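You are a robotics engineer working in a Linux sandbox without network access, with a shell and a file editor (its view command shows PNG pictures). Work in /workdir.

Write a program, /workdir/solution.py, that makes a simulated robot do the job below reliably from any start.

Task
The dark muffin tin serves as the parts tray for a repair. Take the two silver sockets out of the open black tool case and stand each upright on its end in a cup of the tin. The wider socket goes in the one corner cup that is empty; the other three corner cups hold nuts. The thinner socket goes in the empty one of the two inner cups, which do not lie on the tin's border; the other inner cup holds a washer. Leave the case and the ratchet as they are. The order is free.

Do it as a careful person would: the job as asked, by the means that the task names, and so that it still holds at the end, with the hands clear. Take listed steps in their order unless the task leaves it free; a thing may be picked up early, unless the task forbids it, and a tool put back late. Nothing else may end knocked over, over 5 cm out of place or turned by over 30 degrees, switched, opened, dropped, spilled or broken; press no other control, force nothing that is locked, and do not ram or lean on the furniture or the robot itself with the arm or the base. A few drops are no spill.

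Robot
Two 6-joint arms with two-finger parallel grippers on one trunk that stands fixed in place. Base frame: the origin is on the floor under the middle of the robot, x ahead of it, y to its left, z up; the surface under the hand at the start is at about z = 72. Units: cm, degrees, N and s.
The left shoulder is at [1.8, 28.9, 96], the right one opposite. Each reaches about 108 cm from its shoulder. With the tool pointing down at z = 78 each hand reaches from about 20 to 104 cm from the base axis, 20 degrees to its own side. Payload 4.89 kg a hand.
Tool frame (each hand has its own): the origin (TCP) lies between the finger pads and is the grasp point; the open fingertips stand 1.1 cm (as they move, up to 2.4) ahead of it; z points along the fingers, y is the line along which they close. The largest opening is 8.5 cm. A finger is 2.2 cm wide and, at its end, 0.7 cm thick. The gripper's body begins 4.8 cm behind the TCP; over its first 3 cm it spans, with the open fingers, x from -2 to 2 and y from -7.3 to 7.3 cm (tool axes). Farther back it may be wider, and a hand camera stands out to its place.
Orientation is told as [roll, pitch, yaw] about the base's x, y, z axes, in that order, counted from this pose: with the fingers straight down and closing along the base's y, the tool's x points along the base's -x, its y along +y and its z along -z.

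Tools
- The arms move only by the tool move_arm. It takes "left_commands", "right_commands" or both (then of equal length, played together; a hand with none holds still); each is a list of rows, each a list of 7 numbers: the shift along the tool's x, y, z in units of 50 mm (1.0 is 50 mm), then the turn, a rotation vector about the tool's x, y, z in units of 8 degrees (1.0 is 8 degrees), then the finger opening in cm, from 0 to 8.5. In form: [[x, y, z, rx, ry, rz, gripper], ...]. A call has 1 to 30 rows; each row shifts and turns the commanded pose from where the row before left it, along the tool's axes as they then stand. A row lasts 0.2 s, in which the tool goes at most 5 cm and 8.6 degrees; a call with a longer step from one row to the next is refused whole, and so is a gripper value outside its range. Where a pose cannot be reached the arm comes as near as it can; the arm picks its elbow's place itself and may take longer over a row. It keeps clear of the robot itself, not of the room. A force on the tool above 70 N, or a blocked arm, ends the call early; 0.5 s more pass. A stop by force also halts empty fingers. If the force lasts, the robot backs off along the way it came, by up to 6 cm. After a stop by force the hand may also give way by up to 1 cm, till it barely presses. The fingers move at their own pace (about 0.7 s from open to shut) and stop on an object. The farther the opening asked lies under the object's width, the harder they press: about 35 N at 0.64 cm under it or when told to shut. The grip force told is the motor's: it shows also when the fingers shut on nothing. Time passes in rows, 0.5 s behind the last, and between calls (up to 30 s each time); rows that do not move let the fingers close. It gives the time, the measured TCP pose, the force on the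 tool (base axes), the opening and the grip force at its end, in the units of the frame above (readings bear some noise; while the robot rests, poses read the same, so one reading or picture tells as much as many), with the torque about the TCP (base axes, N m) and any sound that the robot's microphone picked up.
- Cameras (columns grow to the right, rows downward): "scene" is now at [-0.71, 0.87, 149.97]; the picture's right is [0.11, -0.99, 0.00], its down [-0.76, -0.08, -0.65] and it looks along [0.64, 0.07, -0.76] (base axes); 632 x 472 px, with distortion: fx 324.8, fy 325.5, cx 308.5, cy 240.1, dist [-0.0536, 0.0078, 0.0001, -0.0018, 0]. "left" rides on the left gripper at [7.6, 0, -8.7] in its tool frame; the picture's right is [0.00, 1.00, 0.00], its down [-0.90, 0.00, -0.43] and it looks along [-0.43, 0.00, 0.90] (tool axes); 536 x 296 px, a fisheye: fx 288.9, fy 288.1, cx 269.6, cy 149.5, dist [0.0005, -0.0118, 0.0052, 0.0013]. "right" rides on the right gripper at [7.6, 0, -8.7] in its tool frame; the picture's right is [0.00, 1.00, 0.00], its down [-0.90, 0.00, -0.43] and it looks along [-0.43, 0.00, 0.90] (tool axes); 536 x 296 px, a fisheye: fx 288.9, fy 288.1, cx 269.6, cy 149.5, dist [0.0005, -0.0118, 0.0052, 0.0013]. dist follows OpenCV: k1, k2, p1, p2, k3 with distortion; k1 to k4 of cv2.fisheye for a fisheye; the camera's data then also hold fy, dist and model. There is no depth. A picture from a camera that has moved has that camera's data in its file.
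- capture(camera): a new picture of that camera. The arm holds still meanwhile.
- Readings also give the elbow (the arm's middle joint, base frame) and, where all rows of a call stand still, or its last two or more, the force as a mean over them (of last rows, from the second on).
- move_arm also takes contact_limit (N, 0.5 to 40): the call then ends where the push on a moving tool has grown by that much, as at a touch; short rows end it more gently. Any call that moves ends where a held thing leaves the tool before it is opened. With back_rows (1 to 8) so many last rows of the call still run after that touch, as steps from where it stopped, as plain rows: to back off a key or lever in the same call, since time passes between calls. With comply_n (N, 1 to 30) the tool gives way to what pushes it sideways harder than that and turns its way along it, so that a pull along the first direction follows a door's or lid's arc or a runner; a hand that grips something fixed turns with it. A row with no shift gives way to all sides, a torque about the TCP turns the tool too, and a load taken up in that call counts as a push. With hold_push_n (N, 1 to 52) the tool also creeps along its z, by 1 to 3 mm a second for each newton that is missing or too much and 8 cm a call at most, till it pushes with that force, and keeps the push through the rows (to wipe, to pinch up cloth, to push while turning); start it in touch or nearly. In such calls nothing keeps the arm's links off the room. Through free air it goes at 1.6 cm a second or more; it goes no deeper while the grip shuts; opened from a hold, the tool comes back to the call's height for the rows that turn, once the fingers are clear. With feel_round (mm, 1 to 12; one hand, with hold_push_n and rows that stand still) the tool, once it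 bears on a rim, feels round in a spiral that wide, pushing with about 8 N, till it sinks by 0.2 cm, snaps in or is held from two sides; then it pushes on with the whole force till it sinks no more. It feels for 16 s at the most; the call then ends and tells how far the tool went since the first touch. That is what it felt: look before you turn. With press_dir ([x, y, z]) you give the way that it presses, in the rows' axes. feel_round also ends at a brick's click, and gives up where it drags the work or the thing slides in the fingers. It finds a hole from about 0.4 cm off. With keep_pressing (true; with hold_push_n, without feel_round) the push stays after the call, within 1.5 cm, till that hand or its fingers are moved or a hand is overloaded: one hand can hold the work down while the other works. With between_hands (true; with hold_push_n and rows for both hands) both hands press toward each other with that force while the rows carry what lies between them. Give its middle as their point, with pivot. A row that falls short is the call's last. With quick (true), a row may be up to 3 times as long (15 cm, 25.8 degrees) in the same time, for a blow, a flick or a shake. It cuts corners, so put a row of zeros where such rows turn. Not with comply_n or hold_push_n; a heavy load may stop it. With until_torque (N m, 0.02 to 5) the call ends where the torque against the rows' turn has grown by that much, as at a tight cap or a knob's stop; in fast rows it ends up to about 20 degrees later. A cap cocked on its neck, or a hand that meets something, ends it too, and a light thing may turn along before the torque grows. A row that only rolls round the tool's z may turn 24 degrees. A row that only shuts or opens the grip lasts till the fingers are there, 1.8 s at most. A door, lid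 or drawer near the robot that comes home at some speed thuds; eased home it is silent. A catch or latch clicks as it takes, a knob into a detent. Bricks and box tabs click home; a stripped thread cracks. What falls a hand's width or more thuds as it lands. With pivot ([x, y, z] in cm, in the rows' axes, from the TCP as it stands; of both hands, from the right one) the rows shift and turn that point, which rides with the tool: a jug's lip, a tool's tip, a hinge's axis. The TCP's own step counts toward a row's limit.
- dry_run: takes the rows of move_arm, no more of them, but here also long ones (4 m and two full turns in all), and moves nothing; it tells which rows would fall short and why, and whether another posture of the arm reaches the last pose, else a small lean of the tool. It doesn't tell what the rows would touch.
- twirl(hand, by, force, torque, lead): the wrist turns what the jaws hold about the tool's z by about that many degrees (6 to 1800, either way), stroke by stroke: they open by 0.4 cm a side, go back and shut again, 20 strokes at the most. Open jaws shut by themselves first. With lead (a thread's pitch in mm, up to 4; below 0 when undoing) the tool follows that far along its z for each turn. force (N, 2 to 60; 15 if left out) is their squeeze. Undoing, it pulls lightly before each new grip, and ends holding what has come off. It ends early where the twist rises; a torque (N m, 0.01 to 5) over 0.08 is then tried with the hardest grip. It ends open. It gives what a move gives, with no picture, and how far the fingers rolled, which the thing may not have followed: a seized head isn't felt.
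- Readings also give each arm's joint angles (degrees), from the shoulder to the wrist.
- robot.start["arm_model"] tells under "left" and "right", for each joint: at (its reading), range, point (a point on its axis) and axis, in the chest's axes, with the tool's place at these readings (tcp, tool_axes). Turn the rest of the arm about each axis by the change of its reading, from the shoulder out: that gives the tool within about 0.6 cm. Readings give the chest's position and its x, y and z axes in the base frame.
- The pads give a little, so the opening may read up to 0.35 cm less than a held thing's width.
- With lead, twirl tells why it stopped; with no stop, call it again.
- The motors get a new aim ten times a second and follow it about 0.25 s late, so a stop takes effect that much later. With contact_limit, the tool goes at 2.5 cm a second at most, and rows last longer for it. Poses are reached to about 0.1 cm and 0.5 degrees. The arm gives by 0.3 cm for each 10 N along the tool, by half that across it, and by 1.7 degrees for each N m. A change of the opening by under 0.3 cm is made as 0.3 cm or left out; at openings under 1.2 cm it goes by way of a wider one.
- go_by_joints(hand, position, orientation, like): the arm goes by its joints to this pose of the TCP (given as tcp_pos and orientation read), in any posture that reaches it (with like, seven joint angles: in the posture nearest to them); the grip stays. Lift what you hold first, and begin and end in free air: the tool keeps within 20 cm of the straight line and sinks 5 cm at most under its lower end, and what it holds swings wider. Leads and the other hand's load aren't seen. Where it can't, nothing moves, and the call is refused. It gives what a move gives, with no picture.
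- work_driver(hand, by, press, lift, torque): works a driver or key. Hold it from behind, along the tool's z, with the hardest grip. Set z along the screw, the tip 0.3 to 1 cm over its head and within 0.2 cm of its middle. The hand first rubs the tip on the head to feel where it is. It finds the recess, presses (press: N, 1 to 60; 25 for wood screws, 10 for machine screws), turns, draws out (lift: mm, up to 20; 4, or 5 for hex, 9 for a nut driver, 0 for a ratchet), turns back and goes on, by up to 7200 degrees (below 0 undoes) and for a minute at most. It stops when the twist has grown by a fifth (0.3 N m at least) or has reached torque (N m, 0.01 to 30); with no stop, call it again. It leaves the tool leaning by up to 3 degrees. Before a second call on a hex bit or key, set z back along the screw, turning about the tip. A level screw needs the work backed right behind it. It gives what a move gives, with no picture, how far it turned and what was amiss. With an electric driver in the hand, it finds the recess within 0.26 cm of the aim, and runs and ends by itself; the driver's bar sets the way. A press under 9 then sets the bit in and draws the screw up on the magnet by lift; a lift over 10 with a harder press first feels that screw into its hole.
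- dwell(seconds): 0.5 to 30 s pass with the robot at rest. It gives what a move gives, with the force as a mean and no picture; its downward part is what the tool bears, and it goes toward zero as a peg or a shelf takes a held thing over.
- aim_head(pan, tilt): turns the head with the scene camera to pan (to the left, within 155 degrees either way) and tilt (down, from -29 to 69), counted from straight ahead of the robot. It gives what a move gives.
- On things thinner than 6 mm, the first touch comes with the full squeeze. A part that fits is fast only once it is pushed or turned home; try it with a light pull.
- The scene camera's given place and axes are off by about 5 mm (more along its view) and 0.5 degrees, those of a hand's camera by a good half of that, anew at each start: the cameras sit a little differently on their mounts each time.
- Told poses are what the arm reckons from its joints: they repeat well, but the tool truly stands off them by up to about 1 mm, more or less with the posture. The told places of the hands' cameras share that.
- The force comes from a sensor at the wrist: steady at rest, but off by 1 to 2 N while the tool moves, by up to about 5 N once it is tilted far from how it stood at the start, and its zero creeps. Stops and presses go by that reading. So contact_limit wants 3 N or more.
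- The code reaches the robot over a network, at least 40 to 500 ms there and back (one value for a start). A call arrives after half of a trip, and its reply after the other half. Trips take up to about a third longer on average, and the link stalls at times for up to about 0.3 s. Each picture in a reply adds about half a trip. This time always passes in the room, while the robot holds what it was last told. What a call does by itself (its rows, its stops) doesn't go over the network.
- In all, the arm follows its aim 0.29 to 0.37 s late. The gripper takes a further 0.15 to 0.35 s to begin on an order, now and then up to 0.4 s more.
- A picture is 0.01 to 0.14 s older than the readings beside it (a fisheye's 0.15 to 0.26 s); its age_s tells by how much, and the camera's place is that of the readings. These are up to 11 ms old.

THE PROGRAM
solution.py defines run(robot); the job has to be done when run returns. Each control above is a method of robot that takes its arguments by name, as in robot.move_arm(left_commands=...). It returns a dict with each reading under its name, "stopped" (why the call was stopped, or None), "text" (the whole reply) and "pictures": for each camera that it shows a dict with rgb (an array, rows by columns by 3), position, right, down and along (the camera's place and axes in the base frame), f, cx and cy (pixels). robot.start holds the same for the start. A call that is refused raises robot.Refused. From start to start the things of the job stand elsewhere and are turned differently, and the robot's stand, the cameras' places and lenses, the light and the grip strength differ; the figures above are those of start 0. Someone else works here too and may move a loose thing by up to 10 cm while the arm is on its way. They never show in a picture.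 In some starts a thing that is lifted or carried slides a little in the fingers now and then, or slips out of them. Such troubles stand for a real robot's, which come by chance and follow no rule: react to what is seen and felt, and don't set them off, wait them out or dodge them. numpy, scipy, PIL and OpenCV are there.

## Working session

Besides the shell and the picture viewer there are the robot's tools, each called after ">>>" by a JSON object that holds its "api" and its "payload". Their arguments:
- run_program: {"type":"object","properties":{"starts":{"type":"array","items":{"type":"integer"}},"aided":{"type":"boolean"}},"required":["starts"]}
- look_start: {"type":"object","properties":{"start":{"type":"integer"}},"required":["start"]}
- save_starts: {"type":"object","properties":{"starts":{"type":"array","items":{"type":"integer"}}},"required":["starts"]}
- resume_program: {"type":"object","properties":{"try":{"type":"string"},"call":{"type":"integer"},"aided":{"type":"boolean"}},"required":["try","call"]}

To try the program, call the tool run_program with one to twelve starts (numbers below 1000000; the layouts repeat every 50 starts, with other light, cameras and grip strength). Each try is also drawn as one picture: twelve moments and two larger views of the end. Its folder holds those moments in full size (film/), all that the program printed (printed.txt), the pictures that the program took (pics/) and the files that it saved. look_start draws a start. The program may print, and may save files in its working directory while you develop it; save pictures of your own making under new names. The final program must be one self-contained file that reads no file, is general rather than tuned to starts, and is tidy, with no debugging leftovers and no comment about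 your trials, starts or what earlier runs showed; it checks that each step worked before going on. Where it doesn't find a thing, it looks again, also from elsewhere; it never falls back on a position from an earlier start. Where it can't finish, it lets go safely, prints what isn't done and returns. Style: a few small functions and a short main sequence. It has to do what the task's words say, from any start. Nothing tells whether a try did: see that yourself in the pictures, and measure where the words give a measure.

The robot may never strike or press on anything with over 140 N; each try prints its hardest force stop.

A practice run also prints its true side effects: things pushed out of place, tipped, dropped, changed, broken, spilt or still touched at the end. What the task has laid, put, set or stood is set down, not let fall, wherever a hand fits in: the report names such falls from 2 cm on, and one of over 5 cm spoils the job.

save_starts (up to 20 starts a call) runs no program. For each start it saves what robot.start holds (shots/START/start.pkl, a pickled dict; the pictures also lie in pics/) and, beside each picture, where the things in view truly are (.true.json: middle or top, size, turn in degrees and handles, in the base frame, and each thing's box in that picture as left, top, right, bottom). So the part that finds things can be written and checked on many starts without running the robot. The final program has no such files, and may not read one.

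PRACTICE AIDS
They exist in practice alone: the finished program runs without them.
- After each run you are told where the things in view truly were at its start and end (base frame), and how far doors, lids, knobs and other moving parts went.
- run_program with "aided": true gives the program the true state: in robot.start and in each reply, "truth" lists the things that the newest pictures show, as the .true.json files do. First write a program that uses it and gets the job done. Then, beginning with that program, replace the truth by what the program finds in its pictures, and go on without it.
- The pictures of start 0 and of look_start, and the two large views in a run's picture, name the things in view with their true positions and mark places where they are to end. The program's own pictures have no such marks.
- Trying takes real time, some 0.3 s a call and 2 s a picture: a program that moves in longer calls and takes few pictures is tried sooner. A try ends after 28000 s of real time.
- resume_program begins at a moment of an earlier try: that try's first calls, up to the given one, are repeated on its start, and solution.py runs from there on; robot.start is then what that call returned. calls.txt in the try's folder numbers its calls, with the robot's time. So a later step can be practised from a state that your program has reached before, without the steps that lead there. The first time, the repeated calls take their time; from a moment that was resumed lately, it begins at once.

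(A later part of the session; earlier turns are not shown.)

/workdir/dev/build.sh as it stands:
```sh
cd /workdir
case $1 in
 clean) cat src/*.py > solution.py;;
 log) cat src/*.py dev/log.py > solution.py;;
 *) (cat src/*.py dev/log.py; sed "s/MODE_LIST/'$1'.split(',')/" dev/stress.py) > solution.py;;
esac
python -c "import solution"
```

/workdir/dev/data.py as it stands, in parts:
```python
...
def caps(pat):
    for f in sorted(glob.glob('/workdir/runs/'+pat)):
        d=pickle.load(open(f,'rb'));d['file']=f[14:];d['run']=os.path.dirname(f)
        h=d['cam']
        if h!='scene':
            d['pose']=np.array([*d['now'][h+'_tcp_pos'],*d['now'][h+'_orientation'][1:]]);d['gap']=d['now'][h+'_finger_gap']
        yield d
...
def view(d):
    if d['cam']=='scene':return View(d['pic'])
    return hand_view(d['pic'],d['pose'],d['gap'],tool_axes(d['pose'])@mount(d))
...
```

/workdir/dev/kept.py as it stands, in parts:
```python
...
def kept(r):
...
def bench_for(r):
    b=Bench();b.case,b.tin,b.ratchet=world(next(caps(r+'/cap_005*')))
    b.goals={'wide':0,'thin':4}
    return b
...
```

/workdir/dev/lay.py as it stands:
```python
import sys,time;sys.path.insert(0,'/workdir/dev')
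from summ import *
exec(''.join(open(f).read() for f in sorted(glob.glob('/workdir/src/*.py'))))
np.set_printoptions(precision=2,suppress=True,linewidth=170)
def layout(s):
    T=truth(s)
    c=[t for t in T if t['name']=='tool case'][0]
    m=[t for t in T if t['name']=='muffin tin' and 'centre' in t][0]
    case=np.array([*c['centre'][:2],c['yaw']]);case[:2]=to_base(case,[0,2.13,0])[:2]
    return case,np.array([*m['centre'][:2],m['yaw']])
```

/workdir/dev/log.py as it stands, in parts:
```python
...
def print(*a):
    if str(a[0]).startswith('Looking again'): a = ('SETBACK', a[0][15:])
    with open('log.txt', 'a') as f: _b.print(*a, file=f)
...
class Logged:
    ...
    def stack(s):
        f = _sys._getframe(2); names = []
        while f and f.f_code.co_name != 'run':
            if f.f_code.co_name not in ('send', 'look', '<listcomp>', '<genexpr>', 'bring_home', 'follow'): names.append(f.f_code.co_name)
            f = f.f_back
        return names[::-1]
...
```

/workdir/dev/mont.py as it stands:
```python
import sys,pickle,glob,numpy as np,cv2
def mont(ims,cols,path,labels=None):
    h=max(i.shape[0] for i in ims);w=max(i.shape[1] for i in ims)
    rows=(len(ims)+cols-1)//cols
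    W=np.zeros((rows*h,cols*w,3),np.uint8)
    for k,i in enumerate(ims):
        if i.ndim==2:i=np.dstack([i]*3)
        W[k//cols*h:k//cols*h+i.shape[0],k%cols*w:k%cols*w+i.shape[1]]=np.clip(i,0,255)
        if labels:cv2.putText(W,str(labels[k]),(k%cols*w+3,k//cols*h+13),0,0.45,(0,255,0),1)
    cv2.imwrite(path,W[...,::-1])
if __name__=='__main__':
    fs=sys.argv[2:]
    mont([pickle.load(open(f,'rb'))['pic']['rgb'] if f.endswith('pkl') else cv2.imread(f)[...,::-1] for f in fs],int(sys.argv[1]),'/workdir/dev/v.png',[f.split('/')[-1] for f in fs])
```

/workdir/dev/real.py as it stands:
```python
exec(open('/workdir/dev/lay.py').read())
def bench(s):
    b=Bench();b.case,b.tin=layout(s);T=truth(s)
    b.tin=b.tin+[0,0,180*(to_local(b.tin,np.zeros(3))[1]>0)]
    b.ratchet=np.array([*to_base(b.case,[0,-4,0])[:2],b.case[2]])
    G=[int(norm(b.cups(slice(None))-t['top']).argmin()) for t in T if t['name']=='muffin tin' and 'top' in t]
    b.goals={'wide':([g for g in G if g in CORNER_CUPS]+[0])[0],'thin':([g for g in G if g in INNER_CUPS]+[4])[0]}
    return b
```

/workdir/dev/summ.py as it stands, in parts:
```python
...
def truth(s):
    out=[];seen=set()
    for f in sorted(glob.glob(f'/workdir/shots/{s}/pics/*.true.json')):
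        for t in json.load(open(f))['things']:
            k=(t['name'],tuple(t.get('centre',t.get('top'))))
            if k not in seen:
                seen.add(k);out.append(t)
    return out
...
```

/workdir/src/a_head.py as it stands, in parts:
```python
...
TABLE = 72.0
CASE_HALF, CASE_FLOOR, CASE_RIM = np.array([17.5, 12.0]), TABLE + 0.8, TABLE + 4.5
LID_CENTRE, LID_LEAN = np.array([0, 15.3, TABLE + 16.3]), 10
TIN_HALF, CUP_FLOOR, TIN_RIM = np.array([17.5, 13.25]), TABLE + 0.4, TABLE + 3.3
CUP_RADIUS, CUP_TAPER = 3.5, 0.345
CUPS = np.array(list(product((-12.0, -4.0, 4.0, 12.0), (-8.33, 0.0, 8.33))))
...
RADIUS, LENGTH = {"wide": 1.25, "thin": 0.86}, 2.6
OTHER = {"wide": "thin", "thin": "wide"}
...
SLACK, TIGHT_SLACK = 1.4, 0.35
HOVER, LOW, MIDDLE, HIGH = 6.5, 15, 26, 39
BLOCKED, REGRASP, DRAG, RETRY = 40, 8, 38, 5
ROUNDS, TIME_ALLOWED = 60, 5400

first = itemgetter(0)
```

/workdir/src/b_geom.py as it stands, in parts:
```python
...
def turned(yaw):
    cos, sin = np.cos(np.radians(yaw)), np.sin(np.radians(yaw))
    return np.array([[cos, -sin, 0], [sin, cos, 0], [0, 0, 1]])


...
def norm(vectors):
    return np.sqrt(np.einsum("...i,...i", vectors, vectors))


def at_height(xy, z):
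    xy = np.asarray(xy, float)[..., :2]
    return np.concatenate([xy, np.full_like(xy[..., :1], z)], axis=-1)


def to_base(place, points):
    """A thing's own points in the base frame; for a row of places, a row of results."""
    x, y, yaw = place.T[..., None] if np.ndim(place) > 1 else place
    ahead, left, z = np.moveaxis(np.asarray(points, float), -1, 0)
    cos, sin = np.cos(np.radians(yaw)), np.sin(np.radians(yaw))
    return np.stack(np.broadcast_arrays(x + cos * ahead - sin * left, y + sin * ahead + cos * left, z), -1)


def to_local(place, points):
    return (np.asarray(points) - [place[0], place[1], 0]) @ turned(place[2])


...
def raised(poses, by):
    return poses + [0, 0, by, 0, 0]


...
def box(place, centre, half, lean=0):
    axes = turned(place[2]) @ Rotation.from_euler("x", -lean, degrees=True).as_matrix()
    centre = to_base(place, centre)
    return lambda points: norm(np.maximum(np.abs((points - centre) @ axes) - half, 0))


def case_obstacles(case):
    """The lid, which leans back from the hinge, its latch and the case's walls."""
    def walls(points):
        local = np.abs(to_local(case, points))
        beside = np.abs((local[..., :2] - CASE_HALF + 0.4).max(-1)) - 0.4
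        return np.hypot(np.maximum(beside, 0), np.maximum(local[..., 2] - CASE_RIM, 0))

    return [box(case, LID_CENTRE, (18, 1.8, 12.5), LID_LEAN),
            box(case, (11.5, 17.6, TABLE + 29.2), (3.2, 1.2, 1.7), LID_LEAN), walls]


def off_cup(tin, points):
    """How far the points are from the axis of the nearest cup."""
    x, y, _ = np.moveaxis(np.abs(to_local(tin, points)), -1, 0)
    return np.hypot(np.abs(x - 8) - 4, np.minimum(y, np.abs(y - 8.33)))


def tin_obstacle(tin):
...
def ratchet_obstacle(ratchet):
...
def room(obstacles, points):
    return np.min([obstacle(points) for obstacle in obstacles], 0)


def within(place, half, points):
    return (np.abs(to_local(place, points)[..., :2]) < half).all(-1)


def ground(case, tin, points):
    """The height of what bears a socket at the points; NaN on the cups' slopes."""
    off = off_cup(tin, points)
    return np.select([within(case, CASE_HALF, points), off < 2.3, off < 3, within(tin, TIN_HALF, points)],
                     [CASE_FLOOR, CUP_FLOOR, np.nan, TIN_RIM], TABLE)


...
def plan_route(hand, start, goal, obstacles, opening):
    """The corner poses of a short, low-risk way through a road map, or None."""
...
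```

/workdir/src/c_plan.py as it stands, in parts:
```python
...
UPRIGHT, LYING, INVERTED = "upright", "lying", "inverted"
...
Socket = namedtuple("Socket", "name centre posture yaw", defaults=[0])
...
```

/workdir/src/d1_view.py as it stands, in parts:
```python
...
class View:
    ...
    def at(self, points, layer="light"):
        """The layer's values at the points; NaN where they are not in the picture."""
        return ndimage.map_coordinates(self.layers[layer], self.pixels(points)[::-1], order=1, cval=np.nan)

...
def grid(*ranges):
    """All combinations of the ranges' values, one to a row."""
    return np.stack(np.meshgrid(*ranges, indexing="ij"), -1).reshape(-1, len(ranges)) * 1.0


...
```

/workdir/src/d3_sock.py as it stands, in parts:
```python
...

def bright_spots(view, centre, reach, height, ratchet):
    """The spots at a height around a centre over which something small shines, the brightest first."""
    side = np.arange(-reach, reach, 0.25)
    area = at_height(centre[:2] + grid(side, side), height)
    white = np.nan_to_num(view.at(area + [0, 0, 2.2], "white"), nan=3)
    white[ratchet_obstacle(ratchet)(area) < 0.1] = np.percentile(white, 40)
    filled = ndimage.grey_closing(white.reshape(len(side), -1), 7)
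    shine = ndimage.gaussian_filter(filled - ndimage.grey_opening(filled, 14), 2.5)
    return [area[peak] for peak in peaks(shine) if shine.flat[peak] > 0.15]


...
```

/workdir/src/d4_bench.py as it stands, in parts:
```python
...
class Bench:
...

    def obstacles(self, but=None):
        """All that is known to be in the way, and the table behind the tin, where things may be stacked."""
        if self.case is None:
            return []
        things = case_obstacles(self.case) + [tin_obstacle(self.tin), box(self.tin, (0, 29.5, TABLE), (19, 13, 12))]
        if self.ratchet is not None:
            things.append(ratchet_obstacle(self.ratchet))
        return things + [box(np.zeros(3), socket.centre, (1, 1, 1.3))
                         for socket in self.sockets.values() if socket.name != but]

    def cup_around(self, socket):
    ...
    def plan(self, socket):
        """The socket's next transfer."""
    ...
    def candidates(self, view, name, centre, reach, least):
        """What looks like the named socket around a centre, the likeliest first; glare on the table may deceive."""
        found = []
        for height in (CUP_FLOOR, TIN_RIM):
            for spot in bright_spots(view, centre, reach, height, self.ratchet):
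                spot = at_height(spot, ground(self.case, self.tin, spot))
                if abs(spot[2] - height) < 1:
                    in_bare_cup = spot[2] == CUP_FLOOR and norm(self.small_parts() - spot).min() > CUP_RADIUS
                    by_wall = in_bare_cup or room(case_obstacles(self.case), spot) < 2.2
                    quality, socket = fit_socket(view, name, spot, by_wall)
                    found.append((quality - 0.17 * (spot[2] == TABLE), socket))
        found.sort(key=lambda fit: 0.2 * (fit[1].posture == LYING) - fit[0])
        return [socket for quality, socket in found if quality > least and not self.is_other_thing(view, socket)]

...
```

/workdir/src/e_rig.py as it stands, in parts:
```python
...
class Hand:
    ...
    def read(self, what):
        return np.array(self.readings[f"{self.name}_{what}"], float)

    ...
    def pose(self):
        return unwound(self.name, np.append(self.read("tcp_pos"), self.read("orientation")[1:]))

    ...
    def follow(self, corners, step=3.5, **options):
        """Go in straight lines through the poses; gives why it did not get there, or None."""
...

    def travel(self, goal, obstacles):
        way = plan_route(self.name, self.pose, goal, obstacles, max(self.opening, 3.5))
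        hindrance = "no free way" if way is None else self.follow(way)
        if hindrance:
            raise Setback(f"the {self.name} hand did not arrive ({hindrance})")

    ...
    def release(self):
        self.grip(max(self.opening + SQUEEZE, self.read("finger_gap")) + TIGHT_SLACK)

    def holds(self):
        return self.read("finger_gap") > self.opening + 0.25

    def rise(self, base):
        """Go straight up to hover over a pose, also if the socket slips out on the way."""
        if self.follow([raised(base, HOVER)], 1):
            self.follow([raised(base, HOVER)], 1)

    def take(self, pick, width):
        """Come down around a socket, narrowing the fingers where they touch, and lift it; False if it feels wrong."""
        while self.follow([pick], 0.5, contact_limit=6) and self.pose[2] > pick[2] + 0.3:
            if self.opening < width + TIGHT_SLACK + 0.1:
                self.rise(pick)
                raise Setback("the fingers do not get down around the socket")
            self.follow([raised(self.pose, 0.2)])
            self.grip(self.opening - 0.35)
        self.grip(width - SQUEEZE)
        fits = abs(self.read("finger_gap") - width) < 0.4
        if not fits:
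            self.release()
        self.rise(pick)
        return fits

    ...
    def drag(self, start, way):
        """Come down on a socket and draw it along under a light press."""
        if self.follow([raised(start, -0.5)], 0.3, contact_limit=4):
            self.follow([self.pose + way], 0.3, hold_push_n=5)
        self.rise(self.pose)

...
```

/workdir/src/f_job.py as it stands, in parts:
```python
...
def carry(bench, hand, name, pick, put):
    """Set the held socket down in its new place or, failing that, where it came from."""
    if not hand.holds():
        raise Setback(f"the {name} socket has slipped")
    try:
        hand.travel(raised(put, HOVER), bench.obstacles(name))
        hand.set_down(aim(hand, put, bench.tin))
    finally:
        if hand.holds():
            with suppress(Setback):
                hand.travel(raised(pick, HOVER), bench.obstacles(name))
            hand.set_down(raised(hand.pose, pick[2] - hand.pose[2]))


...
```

View /workdir/dev/v.png

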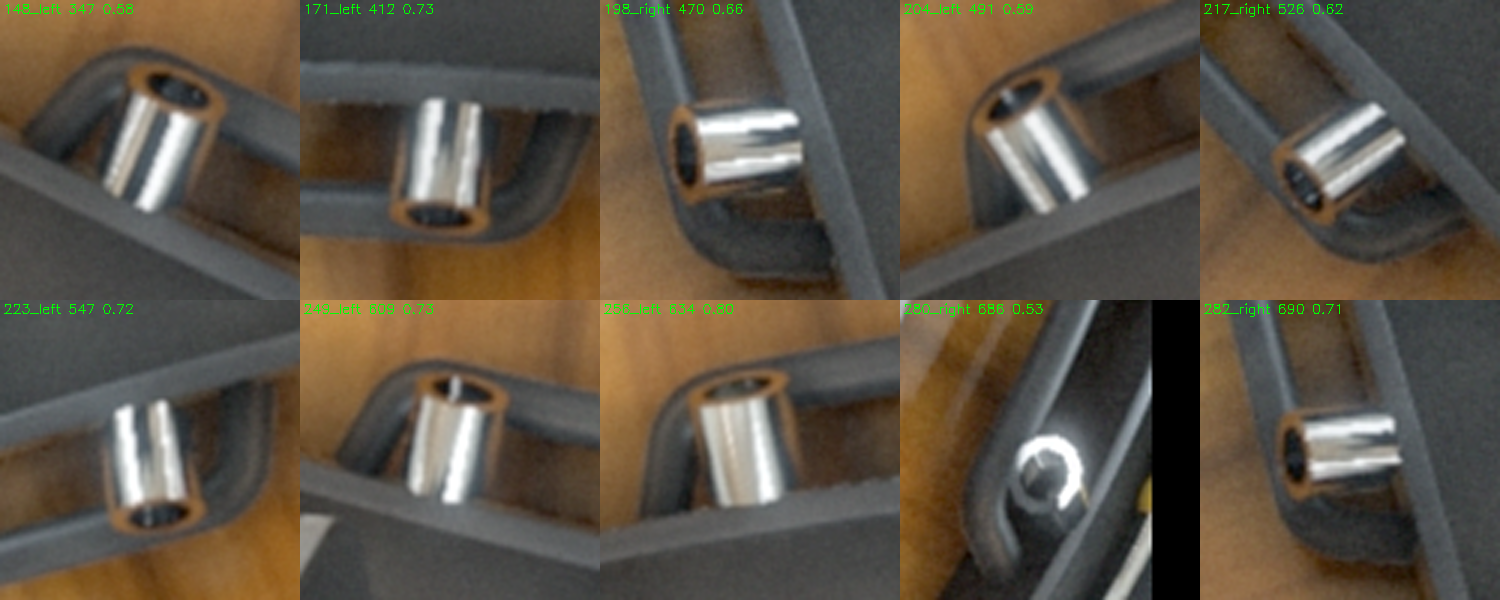

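```bash
cd /workdir && grep -hE "'carry'|'take', 'rise'" runs/0{19,2}*/log.txt | grep -v release | sed -E 's/.*gap ([0-9.]+) ([0-9.-]+).*/\1 \2/' | awk '{printf "%d\n", $2/3}' | sort -n | uniq -c | tr '\n' ';'; cat dev/stress.py; cat dev/t18.py dev/t20.py
```

```text
    141 0;     85 5;     64 6;     52 7;     49 8;     54 9;      5 10;      6 11;      8 12;      6 13;      5 14;      4 15;
MODE_ALL = MODE_LIST; MODES = [m for m in MODE_ALL if m not in ('drag', 'only')]
TIME_ALLOWED = 1500
_Scout = Scout
def scatter(robot):
    scout = _Scout(robot); b = scout.bench
    rng = np.random.default_rng(int(abs(robot.start['left_tcp_pos'][0]) * 1000 + robot.start['pictures']['scene']['f'] * 10))
    scout.survey(); scout.find_sockets(list(RADIUS))
    for name in RADIUS:
        mode = rng.choice(MODES)
        for _ in range(2 * (mode != 'none')):
            try:
                s = b.sockets[name]
                if s.posture != UPRIGHT: break
                t = b.plan(s); hand = scout.hands[t.hand]; obs = b.obstacles(name); pick = approach(scout, hand, s, t)
                if not (hand.take(pick, t.width) and hand.holds()): raise Setback('not held')
                best = []
                for k in range(6):
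                    if mode == 'tin': p = to_base(b.tin, [rng.uniform(-16, 0), rng.uniform(-12, 4), TIN_RIM + 2.2])
                    if mode == 'cup': p = at_height(b.cups(rng.choice([0, 1, 3, 4])) + rng.normal(size=3) * .7, TIN_RIM + 1.5)
                    if mode == 'corner': p = to_base(b.case, [rng.uniform(13, 15), rng.uniform(6, 9.5), CASE_RIM + 1])
                    if mode == 'lid': p = to_base(b.case, [rng.uniform(-12, 12), rng.uniform(8, 9.7), CASE_RIM + 1])
                    if mode == 'ratchet': p = to_base(b.case, [rng.uniform(-10, 10), rng.uniform(-3, 0), CASE_RIM + 2])
                    if mode == 'table':
                        for j in range(200):
                            p = at_height((b.case + b.tin) / 2 + rng.normal(size=3) * 7, CASE_RIM + 1)
                            if ground(b.case, b.tin, p) == TABLE and room(obs, at_height(p, 74)) > 1.5: break
                    G = grid([pick[3] - 50, pick[3] + 40], YAWS)
                    if mode == 'lean':
                        p = at_height(b.cups(rng.choice([0, 1] if name == 'wide' else [3, 4])), CUP_FLOOR + 2.5) + (1.5 if name == 'thin' else 1.2) * np.array([turned(y)[:, 0] * np.sign(q - pick[3]) for q, y in G])
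                    if mode == 'fall':
                        G = grid([pick[3]], YAWS); p = b.cups(b.goals[name]) + [0, 0, 6.5] + turned(rng.uniform(0, 360))[0] * rng.uniform(1.5, 3.5)
                    poses = poses_at(p, t.spot, *G.T); c = risk(hand.name, poses, obs, 4) + np.abs(poses[:, 3]) / 30 + rng.uniform(0, 1, len(poses))
                    best.append((c.min(), poses[c.argmin()]))
                    if c.min() < 6: break
                hand.travel(min(best, key=first)[1], obs); hand.grip(4.5); hand.rise(hand.pose); hand.look()
                print('DROP', name, mode, to_local(b.case, robot.truth[name]['centre']), to_local(b.tin, robot.truth[name]['centre'])[:2], robot.truth[name]['tilt'])
                break
            except (Setback, KeyError) as e:
                print('DROP failed', e); hand.holds() and hand.set_down(pick); scout.find_sockets(list(RADIUS))
    if 'only' in MODE_ALL:
        for name in list(RADIUS) * 3:
            with suppress(Setback): scout.examine(name, np.array(robot.truth[name]['centre']))
        global ROUNDS
        ROUNDS = 0
    if 'drag' in MODE_ALL:
        global plan_drag
        real, done = plan_drag, []
        def plan_drag(socket, *a):
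            t = real(socket, *a); done.append(socket.name)
            return t._replace(cost=t.cost - 50) if done.count(socket.name) < 2 else t
    return scout
Scout = scatter
exec(open('dev/data.py').read())
# recall of candidates in close views
import multiprocessing as mp
def one(f):
    d=next(caps(f[14:]));out=[]
    if d['cam']=='scene' or d['pose'][2]>93 or len(d['known'])<5 or not d['truth']:return out
    v=view(d);b=Bench();b.case,b.tin,b.ratchet=world(d);b.goals={'wide':0,'thin':4}
    for n,t in sockets(d).items():
        c=np.array(t['centre']);s=v.position-c
        if t['tilt']<10 or norm(s[:2])/s[2]>.6 or np.isnan(v.at(c+circle(2.5))).any():continue
        t0=time.time();F=[S for S in b.candidates(v,n,c,16,.45) if norm(S.centre-c)<1.5];dt=time.time()-t0
        g=np.nan_to_num(ground(b.case,b.tin,c),nan=CUP_FLOOR);q=fit_socket(v,n,at_height(c,g),True)
        out.append((d['file'],n,bool(F),round(float(q[0]),2),b.is_other_thing(v,q[1]),t['tilt'],dt,to_local(b.case,c)[:2].round(1),c[2]))
    return out
if __name__=='__main__':
    fs=sorted(f for p in sys.argv[1:] for f in glob.glob('/workdir/runs/'+p) if 'examine' in f or 'lookpast' in f)
    fs=[f for f in fs if not('019_start100' in f or '019_start121' in f or '019_start111' in f) or int(f.split('cap_')[1][:3])<40]
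    R=sum(mp.Pool(2).map(one,fs,8),[]);M=[r for r in R if not r[2]];print(len(R),'missed',len(M),'time %.2f'%np.mean([r[6] for r in R]))
    for r in M:print(r[0][:20],*r[1:6],*r[7:])
exec(open('dev/data.py').read())
# phantoms in close views
import multiprocessing as mp
def crop(d,v,c):
    u,x=v.pixels(c);k=int(900/norm(v.position-c));im=cv2.getRectSubPix(d['pic']['rgb'],(2*k,2*k),(u,x))
    return cv2.resize((255*(im/255)**.6).astype(np.uint8),(130,130),interpolation=cv2.INTER_CUBIC)
def one(f):
    d=next(caps(f[14:]));out=[]
    if d['cam']=='scene' or d['pose'][2]>93 or len(d['known'])<5 or not d['truth']:return out
    v=view(d);b=Bench();b.case,b.tin,b.ratchet=world(d);b.goals={'wide':0,'thin':4};al=v.axes[2];mid=v.position+al*(73-v.position[2])/al[2]
    Q={};real=fit_socket
    def spy(*a):
        q,S=real(*a);Q[id(S)]=(q,S);return q,S
    globals()['fit_socket']=spy
    for n in RADIUS:
        for S in b.candidates(v,n,mid,16,.45):
            if min(norm(S.centre-d['known'][k]['centre']) for k in RADIUS if k in d['known'])>2.5:
                out.append((Q[id(S)][0],S.posture[0]+n[0]+' %.0f'%S.centre[2],crop(d,v,S.centre)))
    globals()['fit_socket']=real
    return out+[None]
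if __name__=='__main__':
    fs=sorted(f for p in sys.argv[2:] for f in glob.glob('/workdir/runs/'+p) if 'examine' in f or 'lookpast' in f)[::int(sys.argv[1])]
    R=sum(mp.Pool(2).map(one,fs,8),[]);P=sorted([r for r in R if r],key=lambda r:-r[0]);print(len(R)-len(P),'views',len(P),'phantoms')
    P=P[:48];mont([p[2] for p in P],12,'dev/v.png',['%.2f %s'%p[:2] for p in P])
```

```bash
cd /workdir && cat > dev/ed.py <<'E'
def ed(f,*pairs):
    s=open('/workdir/'+f).read()
    for a,b in zip(pairs[::2],pairs[1::2]):
        assert s.count(a)==1,(f,s.count(a),a)
        s=s.replace(a,b)
    open('/workdir/'+f,'w').write(s)
E
python - <<'E'
exec(open('dev/ed.py').read())
ed('src/a_head.py',"LID_CENTRE, LID_LEAN = np.array([0, 15.3, TABLE + 16.3]), 10\n","LID_CENTRE, LID_LEAN = np.array([0, 15.3, TABLE + 16.3]), 10\nHANDLE_HEIGHT = TABLE + 2.4\n",
 "ROUNDS, TIME_ALLOWED = 60, 5400","ROUNDS, TIME_ALLOWED = 45, 4200")
ed('src/b_geom.py','''def case_obstacles(case):
    """The lid, which leans back from the hinge, its latch and the case's walls."""
''','''def off_handle(case, points):
    """How far the points lie outside the handle's loop, behind the wall that bears it, and above it."""
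    x, y, z = np.moveaxis(to_local(case, points), -1, 0)
    return np.stack([np.maximum(np.abs(x) - 5.5, -15.5 - y), np.maximum(y + CASE_HALF[1], 0), z - HANDLE_HEIGHT], -1)


def case_obstacles(case):
    """The lid, which leans back from the hinge, its latch, the case's walls and its handle."""
    def handle(points):
        return np.maximum(norm(off_handle(case, points)) - 0.8, 0)

''',"LID_LEAN), walls]","LID_LEAN), walls, handle]",
'''def ground(case, tin, points):
    """The height of what bears a socket at the points; NaN on the cups' slopes."""
    off = off_cup(tin, points)
    return np.select([within(case, CASE_HALF, points), off < 2.3, off < 3, within(tin, TIN_HALF, points)],
                     [CASE_FLOOR, CUP_FLOOR, np.nan, TIN_RIM], TABLE)
''','''def ground(case, tin, name, point):
    """The height of what bears a socket at the point; NaN on a cup's slope.  The wide one sticks in the handle."""
    off, stuck = off_cup(tin, point), name == "wide" and off_handle(case, point)[:2].max() <= 0
    return np.select([within(case, CASE_HALF, point), stuck, off < 2.3, off < 3, within(tin, TIN_HALF, point)],
                     [CASE_FLOOR, HANDLE_HEIGHT, CUP_FLOOR, np.nan, TIN_RIM], TABLE)
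''')
ed('src/d3_sock.py','''def bright_spots(view, centre, reach, height, ratchet):
    """The spots at a height around a centre over which something small shines, the brightest first."""
    side = np.arange(-reach, reach, 0.25)
    area = at_height(centre[:2] + grid(side, side), height)
    white = np.nan_to_num(view.at(area + [0, 0, 2.2], "white"), nan=3)
    white[ratchet_obstacle(ratchet)(area) < 0.1] = np.percentile(white, 40)
''','''def bright_spots(view, centre, reach, height, known):
    """The spots over a ground's height where something small shines beside the known things, the brightest first."""
    side = np.arange(-reach, reach, 0.25)
    area = at_height(centre[:2] + grid(side, side), height + 2.2)
    white = np.nan_to_num(view.at(area, "white"), nan=3)
    white[room(known, area) < 0.1] = np.percentile(white, 40)
''')
ed('src/d4_bench.py','''    def obstacles(self, but=None):
        """All that is known to be in the way, and the table behind the tin, where things may be stacked."""
        if self.case is None:
            return []
        things = case_obstacles(self.case) + [tin_obstacle(self.tin), box(self.tin, (0, 29.5, TABLE), (19, 13, 12))]
        if self.ratchet is not None:
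            things.append(ratchet_obstacle(self.ratchet))
        return things + [box(np.zeros(3), socket.centre, (1, 1, 1.3))
                         for socket in self.sockets.values() if socket.name != but]
''','''    def tools(self, but):
        """The ratchet and the sockets, but for a named one, as obstacles."""
        sockets = [box(np.zeros(3), socket.centre, (1, 1, 1.3)) for name, socket in self.sockets.items() if name != but]
        return sockets if self.ratchet is None else sockets + [ratchet_obstacle(self.ratchet)]

    def obstacles(self, but=None):
        """All that is known to be in the way, and the table behind the tin, where things may be stacked."""
        if self.case is None:
            return []
        behind_tin = box(self.tin, (0, 29.5, TABLE), (19, 13, 12))
        return [*case_obstacles(self.case), tin_obstacle(self.tin), behind_tin, *self.tools(but)]
''',"height, self.ratchet):","height, self.tools(name)):","ground(self.case, self.tin, spot)","ground(self.case, self.tin, name, spot)")
ed('src/e_rig.py','''    def travel(self, goal, obstacles):
        way = plan_route(self.name, self.pose, goal, obstacles, max(self.opening, 3.5))
        hindrance = "no free way" if way is None else self.follow(way)
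''','''    def travel(self, goal, obstacles, step=3.5):
        way = plan_route(self.name, self.pose, goal, obstacles, max(self.opening, 3.5))
        hindrance = "no free way" if way is None else self.follow(way, step)
''','''        return self.read("finger_gap") > self.opening + 0.25''','''        return self.read("grip_force") > 5''',
'''        while self.follow([pick], 0.5, contact_limit=6) and self.pose[2] > pick[2] + 0.3:
            if self.opening < width + TIGHT_SLACK + 0.1:
                self.rise(pick)
''','''        while not self.holds() and self.follow([pick], 0.5, contact_limit=6) and self.pose[2] > pick[2] + 0.3:
            if self.opening < width + TIGHT_SLACK + 0.1:
                self.release()
                self.rise(pick)
''','''        """Come down on a socket and draw it along under a light press."""
        if self.follow([raised(start, -0.5)], 0.3, contact_limit=4):
            self.follow([self.pose + way], 0.3, hold_push_n=5)
''','''        """Come down on a socket and draw it along under a light press, as far as it goes easily."""
        if self.follow([raised(start, -1.2)], 0.3, contact_limit=4) and self.pose[2] < start[2] + 1.2:
            self.follow([self.pose + way], 0.3, hold_push_n=5, contact_limit=7)
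''')
ed('src/f_job.py',"hand.travel(raised(put, HOVER), bench.obstacles(name))","hand.travel(raised(put, HOVER), bench.obstacles(name), 2)","hand.travel(raised(pick, HOVER), bench.obstacles(name))","hand.travel(raised(pick, HOVER), bench.obstacles(name), 2)")
ed('dev/stress.py',"ground(b.case, b.tin, p)","ground(b.case, b.tin, name, p)","                    if mode == 'table':","""                    if mode == 'handle': p = to_base(b.case, [rng.uniform(-3.5, 3.5), rng.uniform(-14.2, -13.4), CASE_RIM + 1.5])
                    if mode == 'pair': p = to_base(b.case, [4, 3, CASE_FLOOR + 2.4]) if name == 'wide' else at_height(robot.truth['wide']['centre'], CASE_FLOOR + 3) + turned(rng.uniform(0, 360))[0] * 2.6
                    if mode == 'table':""")
ed('dev/t18.py',"ground(b.case,b.tin,c)","ground(b.case,b.tin,n,c)")
E
cat > dev/t38.py <<'E'
exec(open('/workdir/dev/kept.py').read())
b=bench_for('024_start165');b.tin=np.array([80,-29,-90.]);P=np.array([83,13,74.])
for t,f,v in kept('keep/165'):
    if t<470 or t>665 or np.isnan(v.at(P[None])[0]):continue
    o=''
    for n in RADIUS:
        b.sockets={OTHER[n]:Socket(OTHER[n],np.array([83.7,12.7,74]),LYING,0)}
        o+=' %s:'%n[0]+' '.join(s.posture[0]+'(%.1f,%.1f)'%tuple(s.centre[:2]) for s in b.candidates(v,n,P,10,.45))
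    print(f,int(v.position[2]),o)
E
python dev/t38.py
```

```text
201_left 124  w:l(81.3,14.1) t:l(81.6,14.1)
203_left 122  w:l(81.7,14.1) t:l(81.7,14.1)
210_left 96  w:l(81.9,14.0) t:l(81.7,14.0)
212_left 97  w:l(82.0,14.2) t:l(81.8,14.1)
214_left 105  w:l(81.3,13.8) t:l(81.5,13.9)
217_left 108  w:l(81.8,14.2) t:l(81.6,14.0)
220_right 107  w: t:
230_left 110  w:l(81.9,14.3) t:l(81.6,14.0)
232_left 108  w:l(81.1,14.0) t:l(81.5,14.0)
235_right 107  w: t:
247_left 98  w: t:
256_left 99  w:l(81.8,14.0) t:l(81.7,13.9)
258_left 100  w:l(82.0,14.0) t:l(81.8,14.0)
260_left 98  w:l(81.5,14.5) t:l(81.6,13.9)
262_left 98  w:l(82.0,14.0) t:l(81.7,13.9)
266_left 96  w:l(81.9,14.3) t:l(81.7,13.9)
270_right 100  w:l(81.9,14.0) t:l(81.7,14.0)
```

```bash
cd /workdir && sh dev/build.sh handle && df -h . | tail -1
```

```text
/dev/vda        252G  4.4G   77G   6% /
```

>>> {"api": "run_program", "payload": {"starts": [102,106,110,117], "aided": true}}

```text
start 102: the program ran to its end; ended at 1529 s after 513 calls; force stops 0; side effects: none; picture: runs/025_start102/film.png
truly, at the start (base frame, cm): socket middle [95.6, 16.2, 74.1], turned 3.0 degrees; muffin tin top [66.7, -17.0, 72.4], turned -90.0 degrees; socket middle [76.6, 15.3, 74.1], turned 3.0 degrees; muffin tin top [75.0, -25.0, 72.4], turned -90.0 degrees; tool case middle [82.9, 7.5, 74.2], turned 3.0 degrees; ratchet middle [83.0, 5.6, 74.4], turned 3.0 degrees; muffin tin middle [75.0, -29.0, 73.6], turned -90.0 degrees; washer middle [75.0, -33.0, 72.5], turned -90.0 degrees; nut middle [66.7, -41.0, 72.8], turned -90.0 degrees; tool case lid middle [82.1, 24.9, 88.3], turned to 100.0 degrees (shut 0.0, open 100.0); nut middle [83.3, -17.0, 72.8], turned -90.0 degrees
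truly, at the end (base frame, cm): socket middle [66.6, -16.9, 73.7], turned -110.0 degrees; muffin tin top [66.7, -17.0, 72.4], turned -90.0 degrees; socket middle [85.0, -3.2, 73.3], turned 68.0 degrees; muffin tin top [75.0, -25.0, 72.4], turned -90.0 degrees; tool case middle [81.9, 7.5, 74.2], turned 1.0 degrees; ratchet middle [81.9, 5.6, 74.4], turned 1.0 degrees
truly, parts that move: tool case lid turns from 0 (shut) to 100 (open) degrees: 100 at the start, 99.4 to 100 on the way, 99.5 at the end; test page button slides from 0 (shut) to 2 (open) mm: -0 at the start, -0 to -0 on the way, -0 at the end; paper tray slides from 0 (shut) to 225 (open) mm: 0 at the start, 0 to 0 on the way, 0 at the end

start 106: the program ran to its end; ended at 551 s after 185 calls; force stops 0; side effects: none; picture: runs/025_start106/film.png
truly, at the start (base frame, cm): socket middle [93.8, 17.7, 74.1], turned -20.0 degrees; muffin tin top [66.7, -12.0, 72.4], turned -90.0 degrees; socket middle [76.0, 24.1, 74.1], turned -20.0 degrees; muffin tin top [75.0, -20.0, 72.4], turned -90.0 degrees; tool case middle [78.8, 14.5, 74.2], turned -20.0 degrees; ratchet middle [78.1, 12.7, 74.4], turned -20.0 degrees; tool case lid middle [84.7, 30.9, 88.3], turned to 100.0 degrees (shut 0.0, open 100.0); muffin tin middle [75.0, -24.0, 73.6], turned -90.0 degrees; washer middle [75.0, -28.0, 72.5], turned -90.0 degrees; nut middle [66.7, -36.0, 72.8], turned -90.0 degrees; nut middle [83.3, -12.0, 72.8], turned -90.0 degrees; charging cable middle [88.7, 48.7, 72.3]; poker set box middle [105.0, -25.5, 81.6], turned -88.0 degrees
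truly, at the end (base frame, cm): socket middle [66.6, -12.1, 73.7], turned -22.0 degrees; muffin tin top [66.6, -12.0, 72.4], turned -90.0 degrees; socket middle [74.9, -20.2, 73.7], turned -26.0 degrees; muffin tin top [75.0, -20.0, 72.4], turned -90.0 degrees; tool case middle [78.8, 14.5, 74.2], turned -20.0 degrees; ratchet middle [78.2, 12.7, 74.4], turned -20.0 degrees
truly, parts that move: tool case lid turns from 0 (shut) to 100 (open) degrees: 100 at the start, 100 to 100 on the way, 100 at the end; test page button slides from 0 (shut) to 2 (open) mm: -0 at the start, -0 to -0 on the way, -0 at the end

start 110: the program ran to its end; ended at 579 s after 185 calls; force stops 0; side effects: none; picture: runs/025_start110/film.png
truly, at the start (base frame, cm): socket middle [85.1, 26.6, 74.1], turned 22.0 degrees; muffin tin top [66.7, -17.0, 72.4], turned -90.0 degrees; socket middle [67.4, 19.6, 74.1], turned 22.0 degrees; muffin tin top [75.0, -25.0, 72.4], turned -90.0 degrees; tool case middle [75.9, 14.2, 74.2], turned 22.0 degrees; ratchet middle [76.6, 12.5, 74.4], turned 22.0 degrees; muffin tin middle [75.0, -29.0, 73.6], turned -90.0 degrees; washer middle [75.0, -33.0, 72.5], turned -90.0 degrees; nut middle [66.7, -41.0, 72.8], turned -90.0 degrees; nut middle [83.3, -17.0, 72.8], turned -90.0 degrees; printer cable middle [72.7, 54.3, 72.3]
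truly, at the end (base frame, cm): socket middle [66.6, -16.8, 73.7], turned 78.0 degrees; muffin tin top [66.7, -16.9, 72.4], turned -90.0 degrees; socket middle [74.9, -24.9, 73.7], turned 9.0 degrees; muffin tin top [75.0, -25.0, 72.4], turned -90.0 degrees; tool case middle [75.8, 14.1, 74.2], turned 21.0 degrees; ratchet middle [76.5, 12.4, 74.4], turned 21.0 degrees; tool case lid middle [69.7, 29.8, 88.5], turned to 97.1 degrees (shut 0.0, open 100.0)
truly, parts that move: tool case lid turns from 0 (shut) to 100 (open) degrees: 100 at the start, 97 to 100 on the way, 97.1 at the end; test page button slides from 0 (shut) to 2 (open) mm: -0 at the start, -0 to -0 on the way, -0 at the end; paper tray slides from 0 (shut) to 225 (open) mm: 0 at the start, 0 to 0 on the way, 0 at the end; scanner lid turns from 0 (shut) to 80 (open) degrees: -0 at the start, -0 to -0 on the way, -0 at the end

start 117: the program ran to its end; ended at 754 s after 239 calls; force stops 0; side effects: none; picture: runs/025_start117/film.png
truly, at the start (base frame, cm): socket middle [99.5, 6.5, 74.1], turned -51.0 degrees; muffin tin top [63.4, -2.6, 72.4], turned -135.0 degrees; socket middle [87.6, 21.3, 74.1], turned -51.0 degrees; muffin tin top [63.6, -14.1, 72.4], turned -135.0 degrees; tool case middle [85.0, 11.6, 74.2], turned -51.0 degrees; ratchet middle [83.5, 10.4, 74.4], turned -51.0 degrees; muffin tin middle [60.8, -17.0, 73.6], turned -135.0 degrees; washer middle [58.0, -19.8, 72.5], turned -135.0 degrees; nut middle [58.2, -31.3, 72.8], turned -135.0 degrees; poker set box middle [81.0, -39.2, 81.6], turned -133.0 degrees; nut middle [75.2, -14.4, 72.8], turned -135.0 degrees; photo frames box middle [81.0, -39.2, 77.1], turned -137.0 degrees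; nut middle [46.4, -19.6, 72.8], turned -135.0 degrees; shelf kit box middle [81.0, -39.2, 73.7], turned -134.0 degrees; tool case lid middle [98.6, 22.5, 88.3], turned to 100.0 degrees (shut 0.0, open 100.0)
truly, at the end (base frame, cm): socket middle [63.2, -2.3, 73.7], turned -127.0 degrees; muffin tin top [63.3, -2.5, 72.4], turned -135.0 degrees; socket middle [63.5, -13.9, 73.7], turned 65.0 degrees; muffin tin top [63.6, -14.0, 72.4], turned -135.0 degrees; tool case middle [85.0, 11.6, 74.2], turned -51.0 degrees; ratchet middle [83.5, 10.4, 74.4], turned -51.0 degrees; lease page middle [55.5, -60.5, 72.0], its own corners [[52.1, -43.2, 72.0], [37.9, -59.5, 72.0], [59.0, -77.8, 72.1], [73.1, -61.5, 72.1]], 100% lying open
truly, parts that move: tool case lid turns from 0 (shut) to 100 (open) degrees: 100 at the start, 100 to 100 on the way, 100 at the end; test page button slides from 0 (shut) to 2 (open) mm: -0 at the start, -0 to -0 on the way, -0 at the end
```

```bash
cd /workdir; python dev/brief.py -q runs/025_start1{06,10,17} | cut -c1-130 | uniq | head -70; python dev/brief.py runs/025_start102 | cut -c1-150 | head -40
```

```text
== runs/025_start106
      TRUTH wide [72.2, 4.5, 76.0] -149.0 tilt 60
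DROP wide handle [-2.6 -13.7 76] [-28.6 -2.7] 60
      TRUTH thin [67.0, 3.6, 72.8] 162.0 tilt 90
DROP thin handle [-7.2 -16.3 72.8 ] [-27.7 -7.9] 90
The wide stands in its cup.
The thin stands in its cup.
== runs/025_start110
      TRUTH wide [79.4, 3.7, 75.5] -68.0 tilt 89
DROP wide handle [-0.6 -12.9 75.5 ] [-32.7 4.3] 89
      TRUTH thin [75.9, 17.6, 74.1] 14.0 tilt 0
DROP failed not held
      TRUTH thin [81.2, -2.3, 72.8] 137.0 tilt 90
DROP thin handle [-1.1 -19.2 72.8 ] [-26.7 6.1] 90
The wide stands in its cup.
The thin stands in its cup.
== runs/025_start117
SLIP 98.7 [scatter take rise] l 9 [98.9 6.8 81.7] [0.1 24.9 155.1
      TRUTH wide [99.2, 5.9, 74.1] -50.0 tilt 0
DROP failed not held
SLIP 123.5 [scatter take rise] l 9 [98.7 6.2 80.1] [-0.4 24.9 149
      TRUTH wide [99.1, 6.1, 74.1] -54.0 tilt 0
DROP failed not held
      TRUTH thin [87.4, 21.3, 74.1] -52.0 tilt 0
SLIP 167.0 [scatter take rise] l 9 [87.5 20.9 82.3] [0.1 19.8 -89
      TRUTH thin [90.8, 21.5, 73.6] -94.0 tilt 90
DROP failed not held
      TRUTH wide [99.1, 5.9, 80.6] -53.0 tilt 1
SLIP 248.6 carry travel] l 21 [80.4 2.0 82.5] [-0.2 -20.2 -15.0] 
      TRUTH wide [85.2, 4.2, 74.1] -118.0 tilt 1
SLIP 324.5 take rise] l 9 [90.7 19.5 81.3] [-0.2 -19.9 86.0] F [-
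      TRUTH thin [88.7, 20.1, 73.6] -80.0 tilt 90
SETBACK the thin has slipped.
      TRUTH wide [85.3, 4.0, 74.1] -120.0 tilt 0
SLIP 385.7 take rise] l 9 [85.2 3.9 81.5] [-0.2 -0.1 29.9] F [-0.
      TRUTH wide [85.2, 4.2, 74.1] -126.0 tilt 0
SETBACK the wide has slipped.
      TRUTH thin [75.1, 20.9, 80.0] -137.0 tilt 87
SLIP 518.7 carry travel] l 21 [87.0 16.7 82.2] [-0.1 36.6 138.7] 
      TRUTH thin [85.0, 15.9, 73.6] -72.0 tilt 90
The wide stands in its cup.
The thin stands in its cup.
== runs/025_start102
PLAN wide [95.6 16.2 74.1 ] upright yaw=0 loc [13.2 6.1] cost=17.5 right 2.5 pick=[94.7 15.4 75.8 45 -140] put=[73.0 12.1 75.8 45 -115] 2.4s
      TRUTH wide [87.9, 18.2, 74.1] -1.0 tilt 0
DROP failed not held
PLAN wide [87.9 18.2 74.1 ] upright yaw=0 loc [5.5 8.4] cost=14.8 right 2.5 pick=[87.6 17.2 75.9 40 -105] put=[69.8 12.3 75.9 40 -40] 2.4s
      TRUTH wide [83.0, -4.1, 76.2] 57.0 tilt 27
DROP wide handle [-0.2 -13.6 76.2 ] [-24.5 8.3] 27
PLAN thin [76.5 15.3 74.1 ] upright yaw=0 loc [-5.8 6.0] cost=1.8 right 1.7 pick=[76.5 15.2 76.0 -5 70] put=[74.6 -24.8 75.6 -5 70] 2.7s
      TRUTH thin [86.5, -3.6, 73.3] 73.0 tilt 0
DROP thin handle [3.3 -13.3 73.3] [-25.0 11.8] 0
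T PLAN wide [82.8 -3.9 75.6] lying yaw=184.0 loc [-0.3 -13.3] cost=24.9 right 2.6 pick=[82.8 -4.0 77.6 -20 -86] put=[73.6 13.1 76.0 -20 30] 5.5s
      TRUTH wide [73.5, 13.1, 74.0] -151.0 tilt 89
F PLAN wide [73.2 12.9 74.0] lying yaw=121.0 loc [-9.3 3.8] cost=21.8 right 2.6 pick=[73.2 12.9 75.8 0 31] put=[73.5 13.1 75.8 0 105] 5.5s
      TRUTH wide [73.5, 13.3, 74.0] -75.0 tilt 90
T PLAN wide [73.7 12.9 74.0] lying yaw=195.0 loc [-8.8 3.8] cost=14.5 right 2.5 pick=[72.6 12.6 75.5 -30 15] put=[74.1 12.3 75.7 35.8 -50] 5.0s
      TRUTH wide [73.7, 12.9, 74.0] -73.0 tilt 90
SLIP 519.7 take rise] r 9 [72.4 12.4 80.2] [0.1 -29.7 16.8] F [0.
      TRUTH wide [73.8, 13.7, 74.0] -56.0 tilt 90
SETBACK the wide has slipped.
PLAN thin [86.5 -3.5 73.3 ] upright yaw=0 loc [3.1 -13.3 ] cost=48.5 right 0 pick=[86.5 -4.1 76.8 -15 95] put=[82.5 -4.1 76.8 -15 95] 2.4s
571.9 drag] r 28 [86.7 -4.3 77.7] [0.1 -15.1 94.6] F [-1.3 1.3 0.1] gap 0.0 20.9 [" 21 right hand: asked
573.2 drag] r 16 [86.1 -4.1 77.5] [-0.6 -15.2 94.9] F [-1.7 0.4 -0.5] gap 0.0 20.9 [" 4 right hand: asked
PLAN thin [86.7 -3.6 73.3 ] upright yaw=0 loc [3.3 -13.4] cost=46.1 right 0 pick=[86.7 -3.8 76.9 5 -85] put=[82.7 -3.8 76.9 5 -85] 2.5s
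595.2 drag] r 28 [86.5 -3.7 77.4] [0.1 4.8 -85.1] F [-1.5 1.0 0.6] gap 0.0 16.0 [" 23 right hand: asked
596.4 drag] r 16 [86.3 -3.7 77.4] [0.0 4.9 -85.4] F [-4.8 -0.7 0.8] gap 0.0 15.5 [" 3 right hand: asked
PLAN thin [86.5 -3.4 73.3 ] upright yaw=0 loc [3.1 -13.2 ] cost=52.4 right 0 pick=[86.5 -4.4 76.7 25 -90] put=[82.5 -4.4 76.7 25 -90] 2.4s
613.2 drag] r 28 [86.3 -4.4 77.3] [-0.1 25.2 -89.8] F [-1.4 1.3 0.8] gap 0.0 16.2 [" 22 right hand: asked
614.5 drag] r 16 [86.0 -4.4 77.2] [0.3 25.3 -89.7] F [-2.4 1.7 1.2] gap 0.0 19.4 [" 4 right hand: asked
PLAN thin [86.5 -3.5 73.3 ] upright yaw=0 loc [3.1 -13.2] cost=52.2 left 0 pick=[85.5 -4.1 76.6 30 -145] put=[81.5 -4.1 76.6 30 -145] 2.5s
641.9 drag] l 28 [85.6 -4.1 77.3] [-0.2 30.1 -145.2] F [-1.5 3.3 0.9] gap 0.0 16.1 [" 23 left hand: asked
643.2 drag] l 16 [85.4 -4.1 77.3] [0.1 30.4 -145.2] F [-3.5 1.4 0.3] gap 0.0 16.2 [" 4 left hand: asked
PLAN thin [86.5 -3.5 73.3 ] upright yaw=0 loc [3.1 -13.3 ] cost=51.7 right 0 pick=[85.9 -4.0 76.8 -20 40] put=[81.9 -4.0 76.8 -20 40] 2.4s
669.3 drag] r 28 [85.8 -4.2 77.6] [0.3 -20.1 39.7] F [-0.4 2.1 -0.1] gap 0.0 21.1 [" 22 right hand: asked
670.8 drag] r 16 [85.3 -4.1 77.5] [-0.3 -20.1 39.8] F [-2.1 0.1 0.3] gap 0.0 16.3 [" 5 right hand: asked
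PLAN thin [86.1 -3.6 73.3 ] upright yaw=0 loc [2.7 -13.4] cost=49.1 right 0 pick=[86.5 -3.9 76.9 10 -35] put=[82.5 -3.9 76.9 10 -35] 2.4s
688.7 drag] r 28 [86.3 -3.6 78.6] [0.0 10.0 -34.9] F [-2.0 -0.6 0.7] gap 0.0 21.1 [" 18 right hand: asked
SETBACK the thin is not seen to stand in its cup.
T PLAN wide [73.1 13.6 74.0] lying yaw=211.0 loc [-8.6 4.3] cost=16.0 left 2.5 pick=[72.0 13.0 75.3 50 -149] put=[66.9 -16.9 75.3 -15.8 -150] 5.5s
SLIP 769.0 take rise] l 9 [72.2 13.4 79.0] [0.3 49.9 -152.2] F [-
SETBACK the wide has slipped.
```

```bash
cd /workdir && grep -n -m3 -B4 -E "hardest|leant" runs/025_start110/log.txt | cut -c1-330 | sed 's/  */ /g' | head -8; grep -n "TRUTH tool" runs/025_start110/log.txt; cat > dev/t39.py <<'E'
exec(open('/workdir/dev/real.py').read())
b=bench(2);plan_drag=lambda *a:(np.inf,)
for y in(-13.0,-13.2,-13.4,-13.7):
  for po,z in((UPRIGHT,73.3),(LYING,72.86)):
    try:r=b.plan(Socket('thin',to_base(b.case,[2,y,z]),po,b.case[2]));print(y,po,r.cost,r.pick,r.spot)
    except Exception as e:print(y,po,'inf')
E
python dev/t39.py
```

```text
-13.0 upright 20.26984535686783 [ 85.55  -4.19  75.77 -10.    95.  ] [-0.5  -0.    2.59]
-13.0 lying 56.15782250178102 [85.51 -4.05 74.66  0.   93.  ] [-0.8  0.   1.8]
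-13.2 upright 23.52409197152312 [ 85.49  -3.57  75.26   5.   -85.  ] [-0.05  0.    1.96]
-13.2 lying 54.31644275439081 [ 85.49  -3.8   74.82 -10.    93.  ] [-0.    0.    1.99]
-13.4 upright 14.442104621661116 [ 85.5   -3.77  75.26   5.   -85.  ] [-0.05  0.    1.96]
-13.4 lying 49.204187827183866 [ 85.51  -4.    74.82 -10.    93.  ] [-0.    0.    1.99]
-13.7 upright 13.37754697456951 [ 85.5   -3.95  75.27   0.   -85.  ] [0.   0.   1.97]
-13.7 lying 51.82130711443739 [85.5  -3.95 74.66  0.   93.  ] [0.  0.  1.8]
```

```bash
cd /workdir && cat > dev/lid.py <<'E'
exec(open('/workdir/dev/data.py').read())
for r in sys.argv[1:]:
  last=100;prev=None
  for d in caps(r+'/cap*'):
    for t in d['truth'] or []:
        if t['name']=='tool case lid':
            if abs(t['now']-last)>.15:print(prev,d['file'],t['now'])
            last=t['now'];prev=d['file'][-50:]
E
python dev/lid.py 025_start110 025_start102
```

```text
tart110/cap_029_right_moveon-approach-lookpast.pkl 025_start110/cap_030_right_moveon-lookpast.pkl 97.0
tart102/cap_057_right_moveon-approach-lookpast.pkl 025_start102/cap_058_right_moveon-lookpast.pkl 99.4
```

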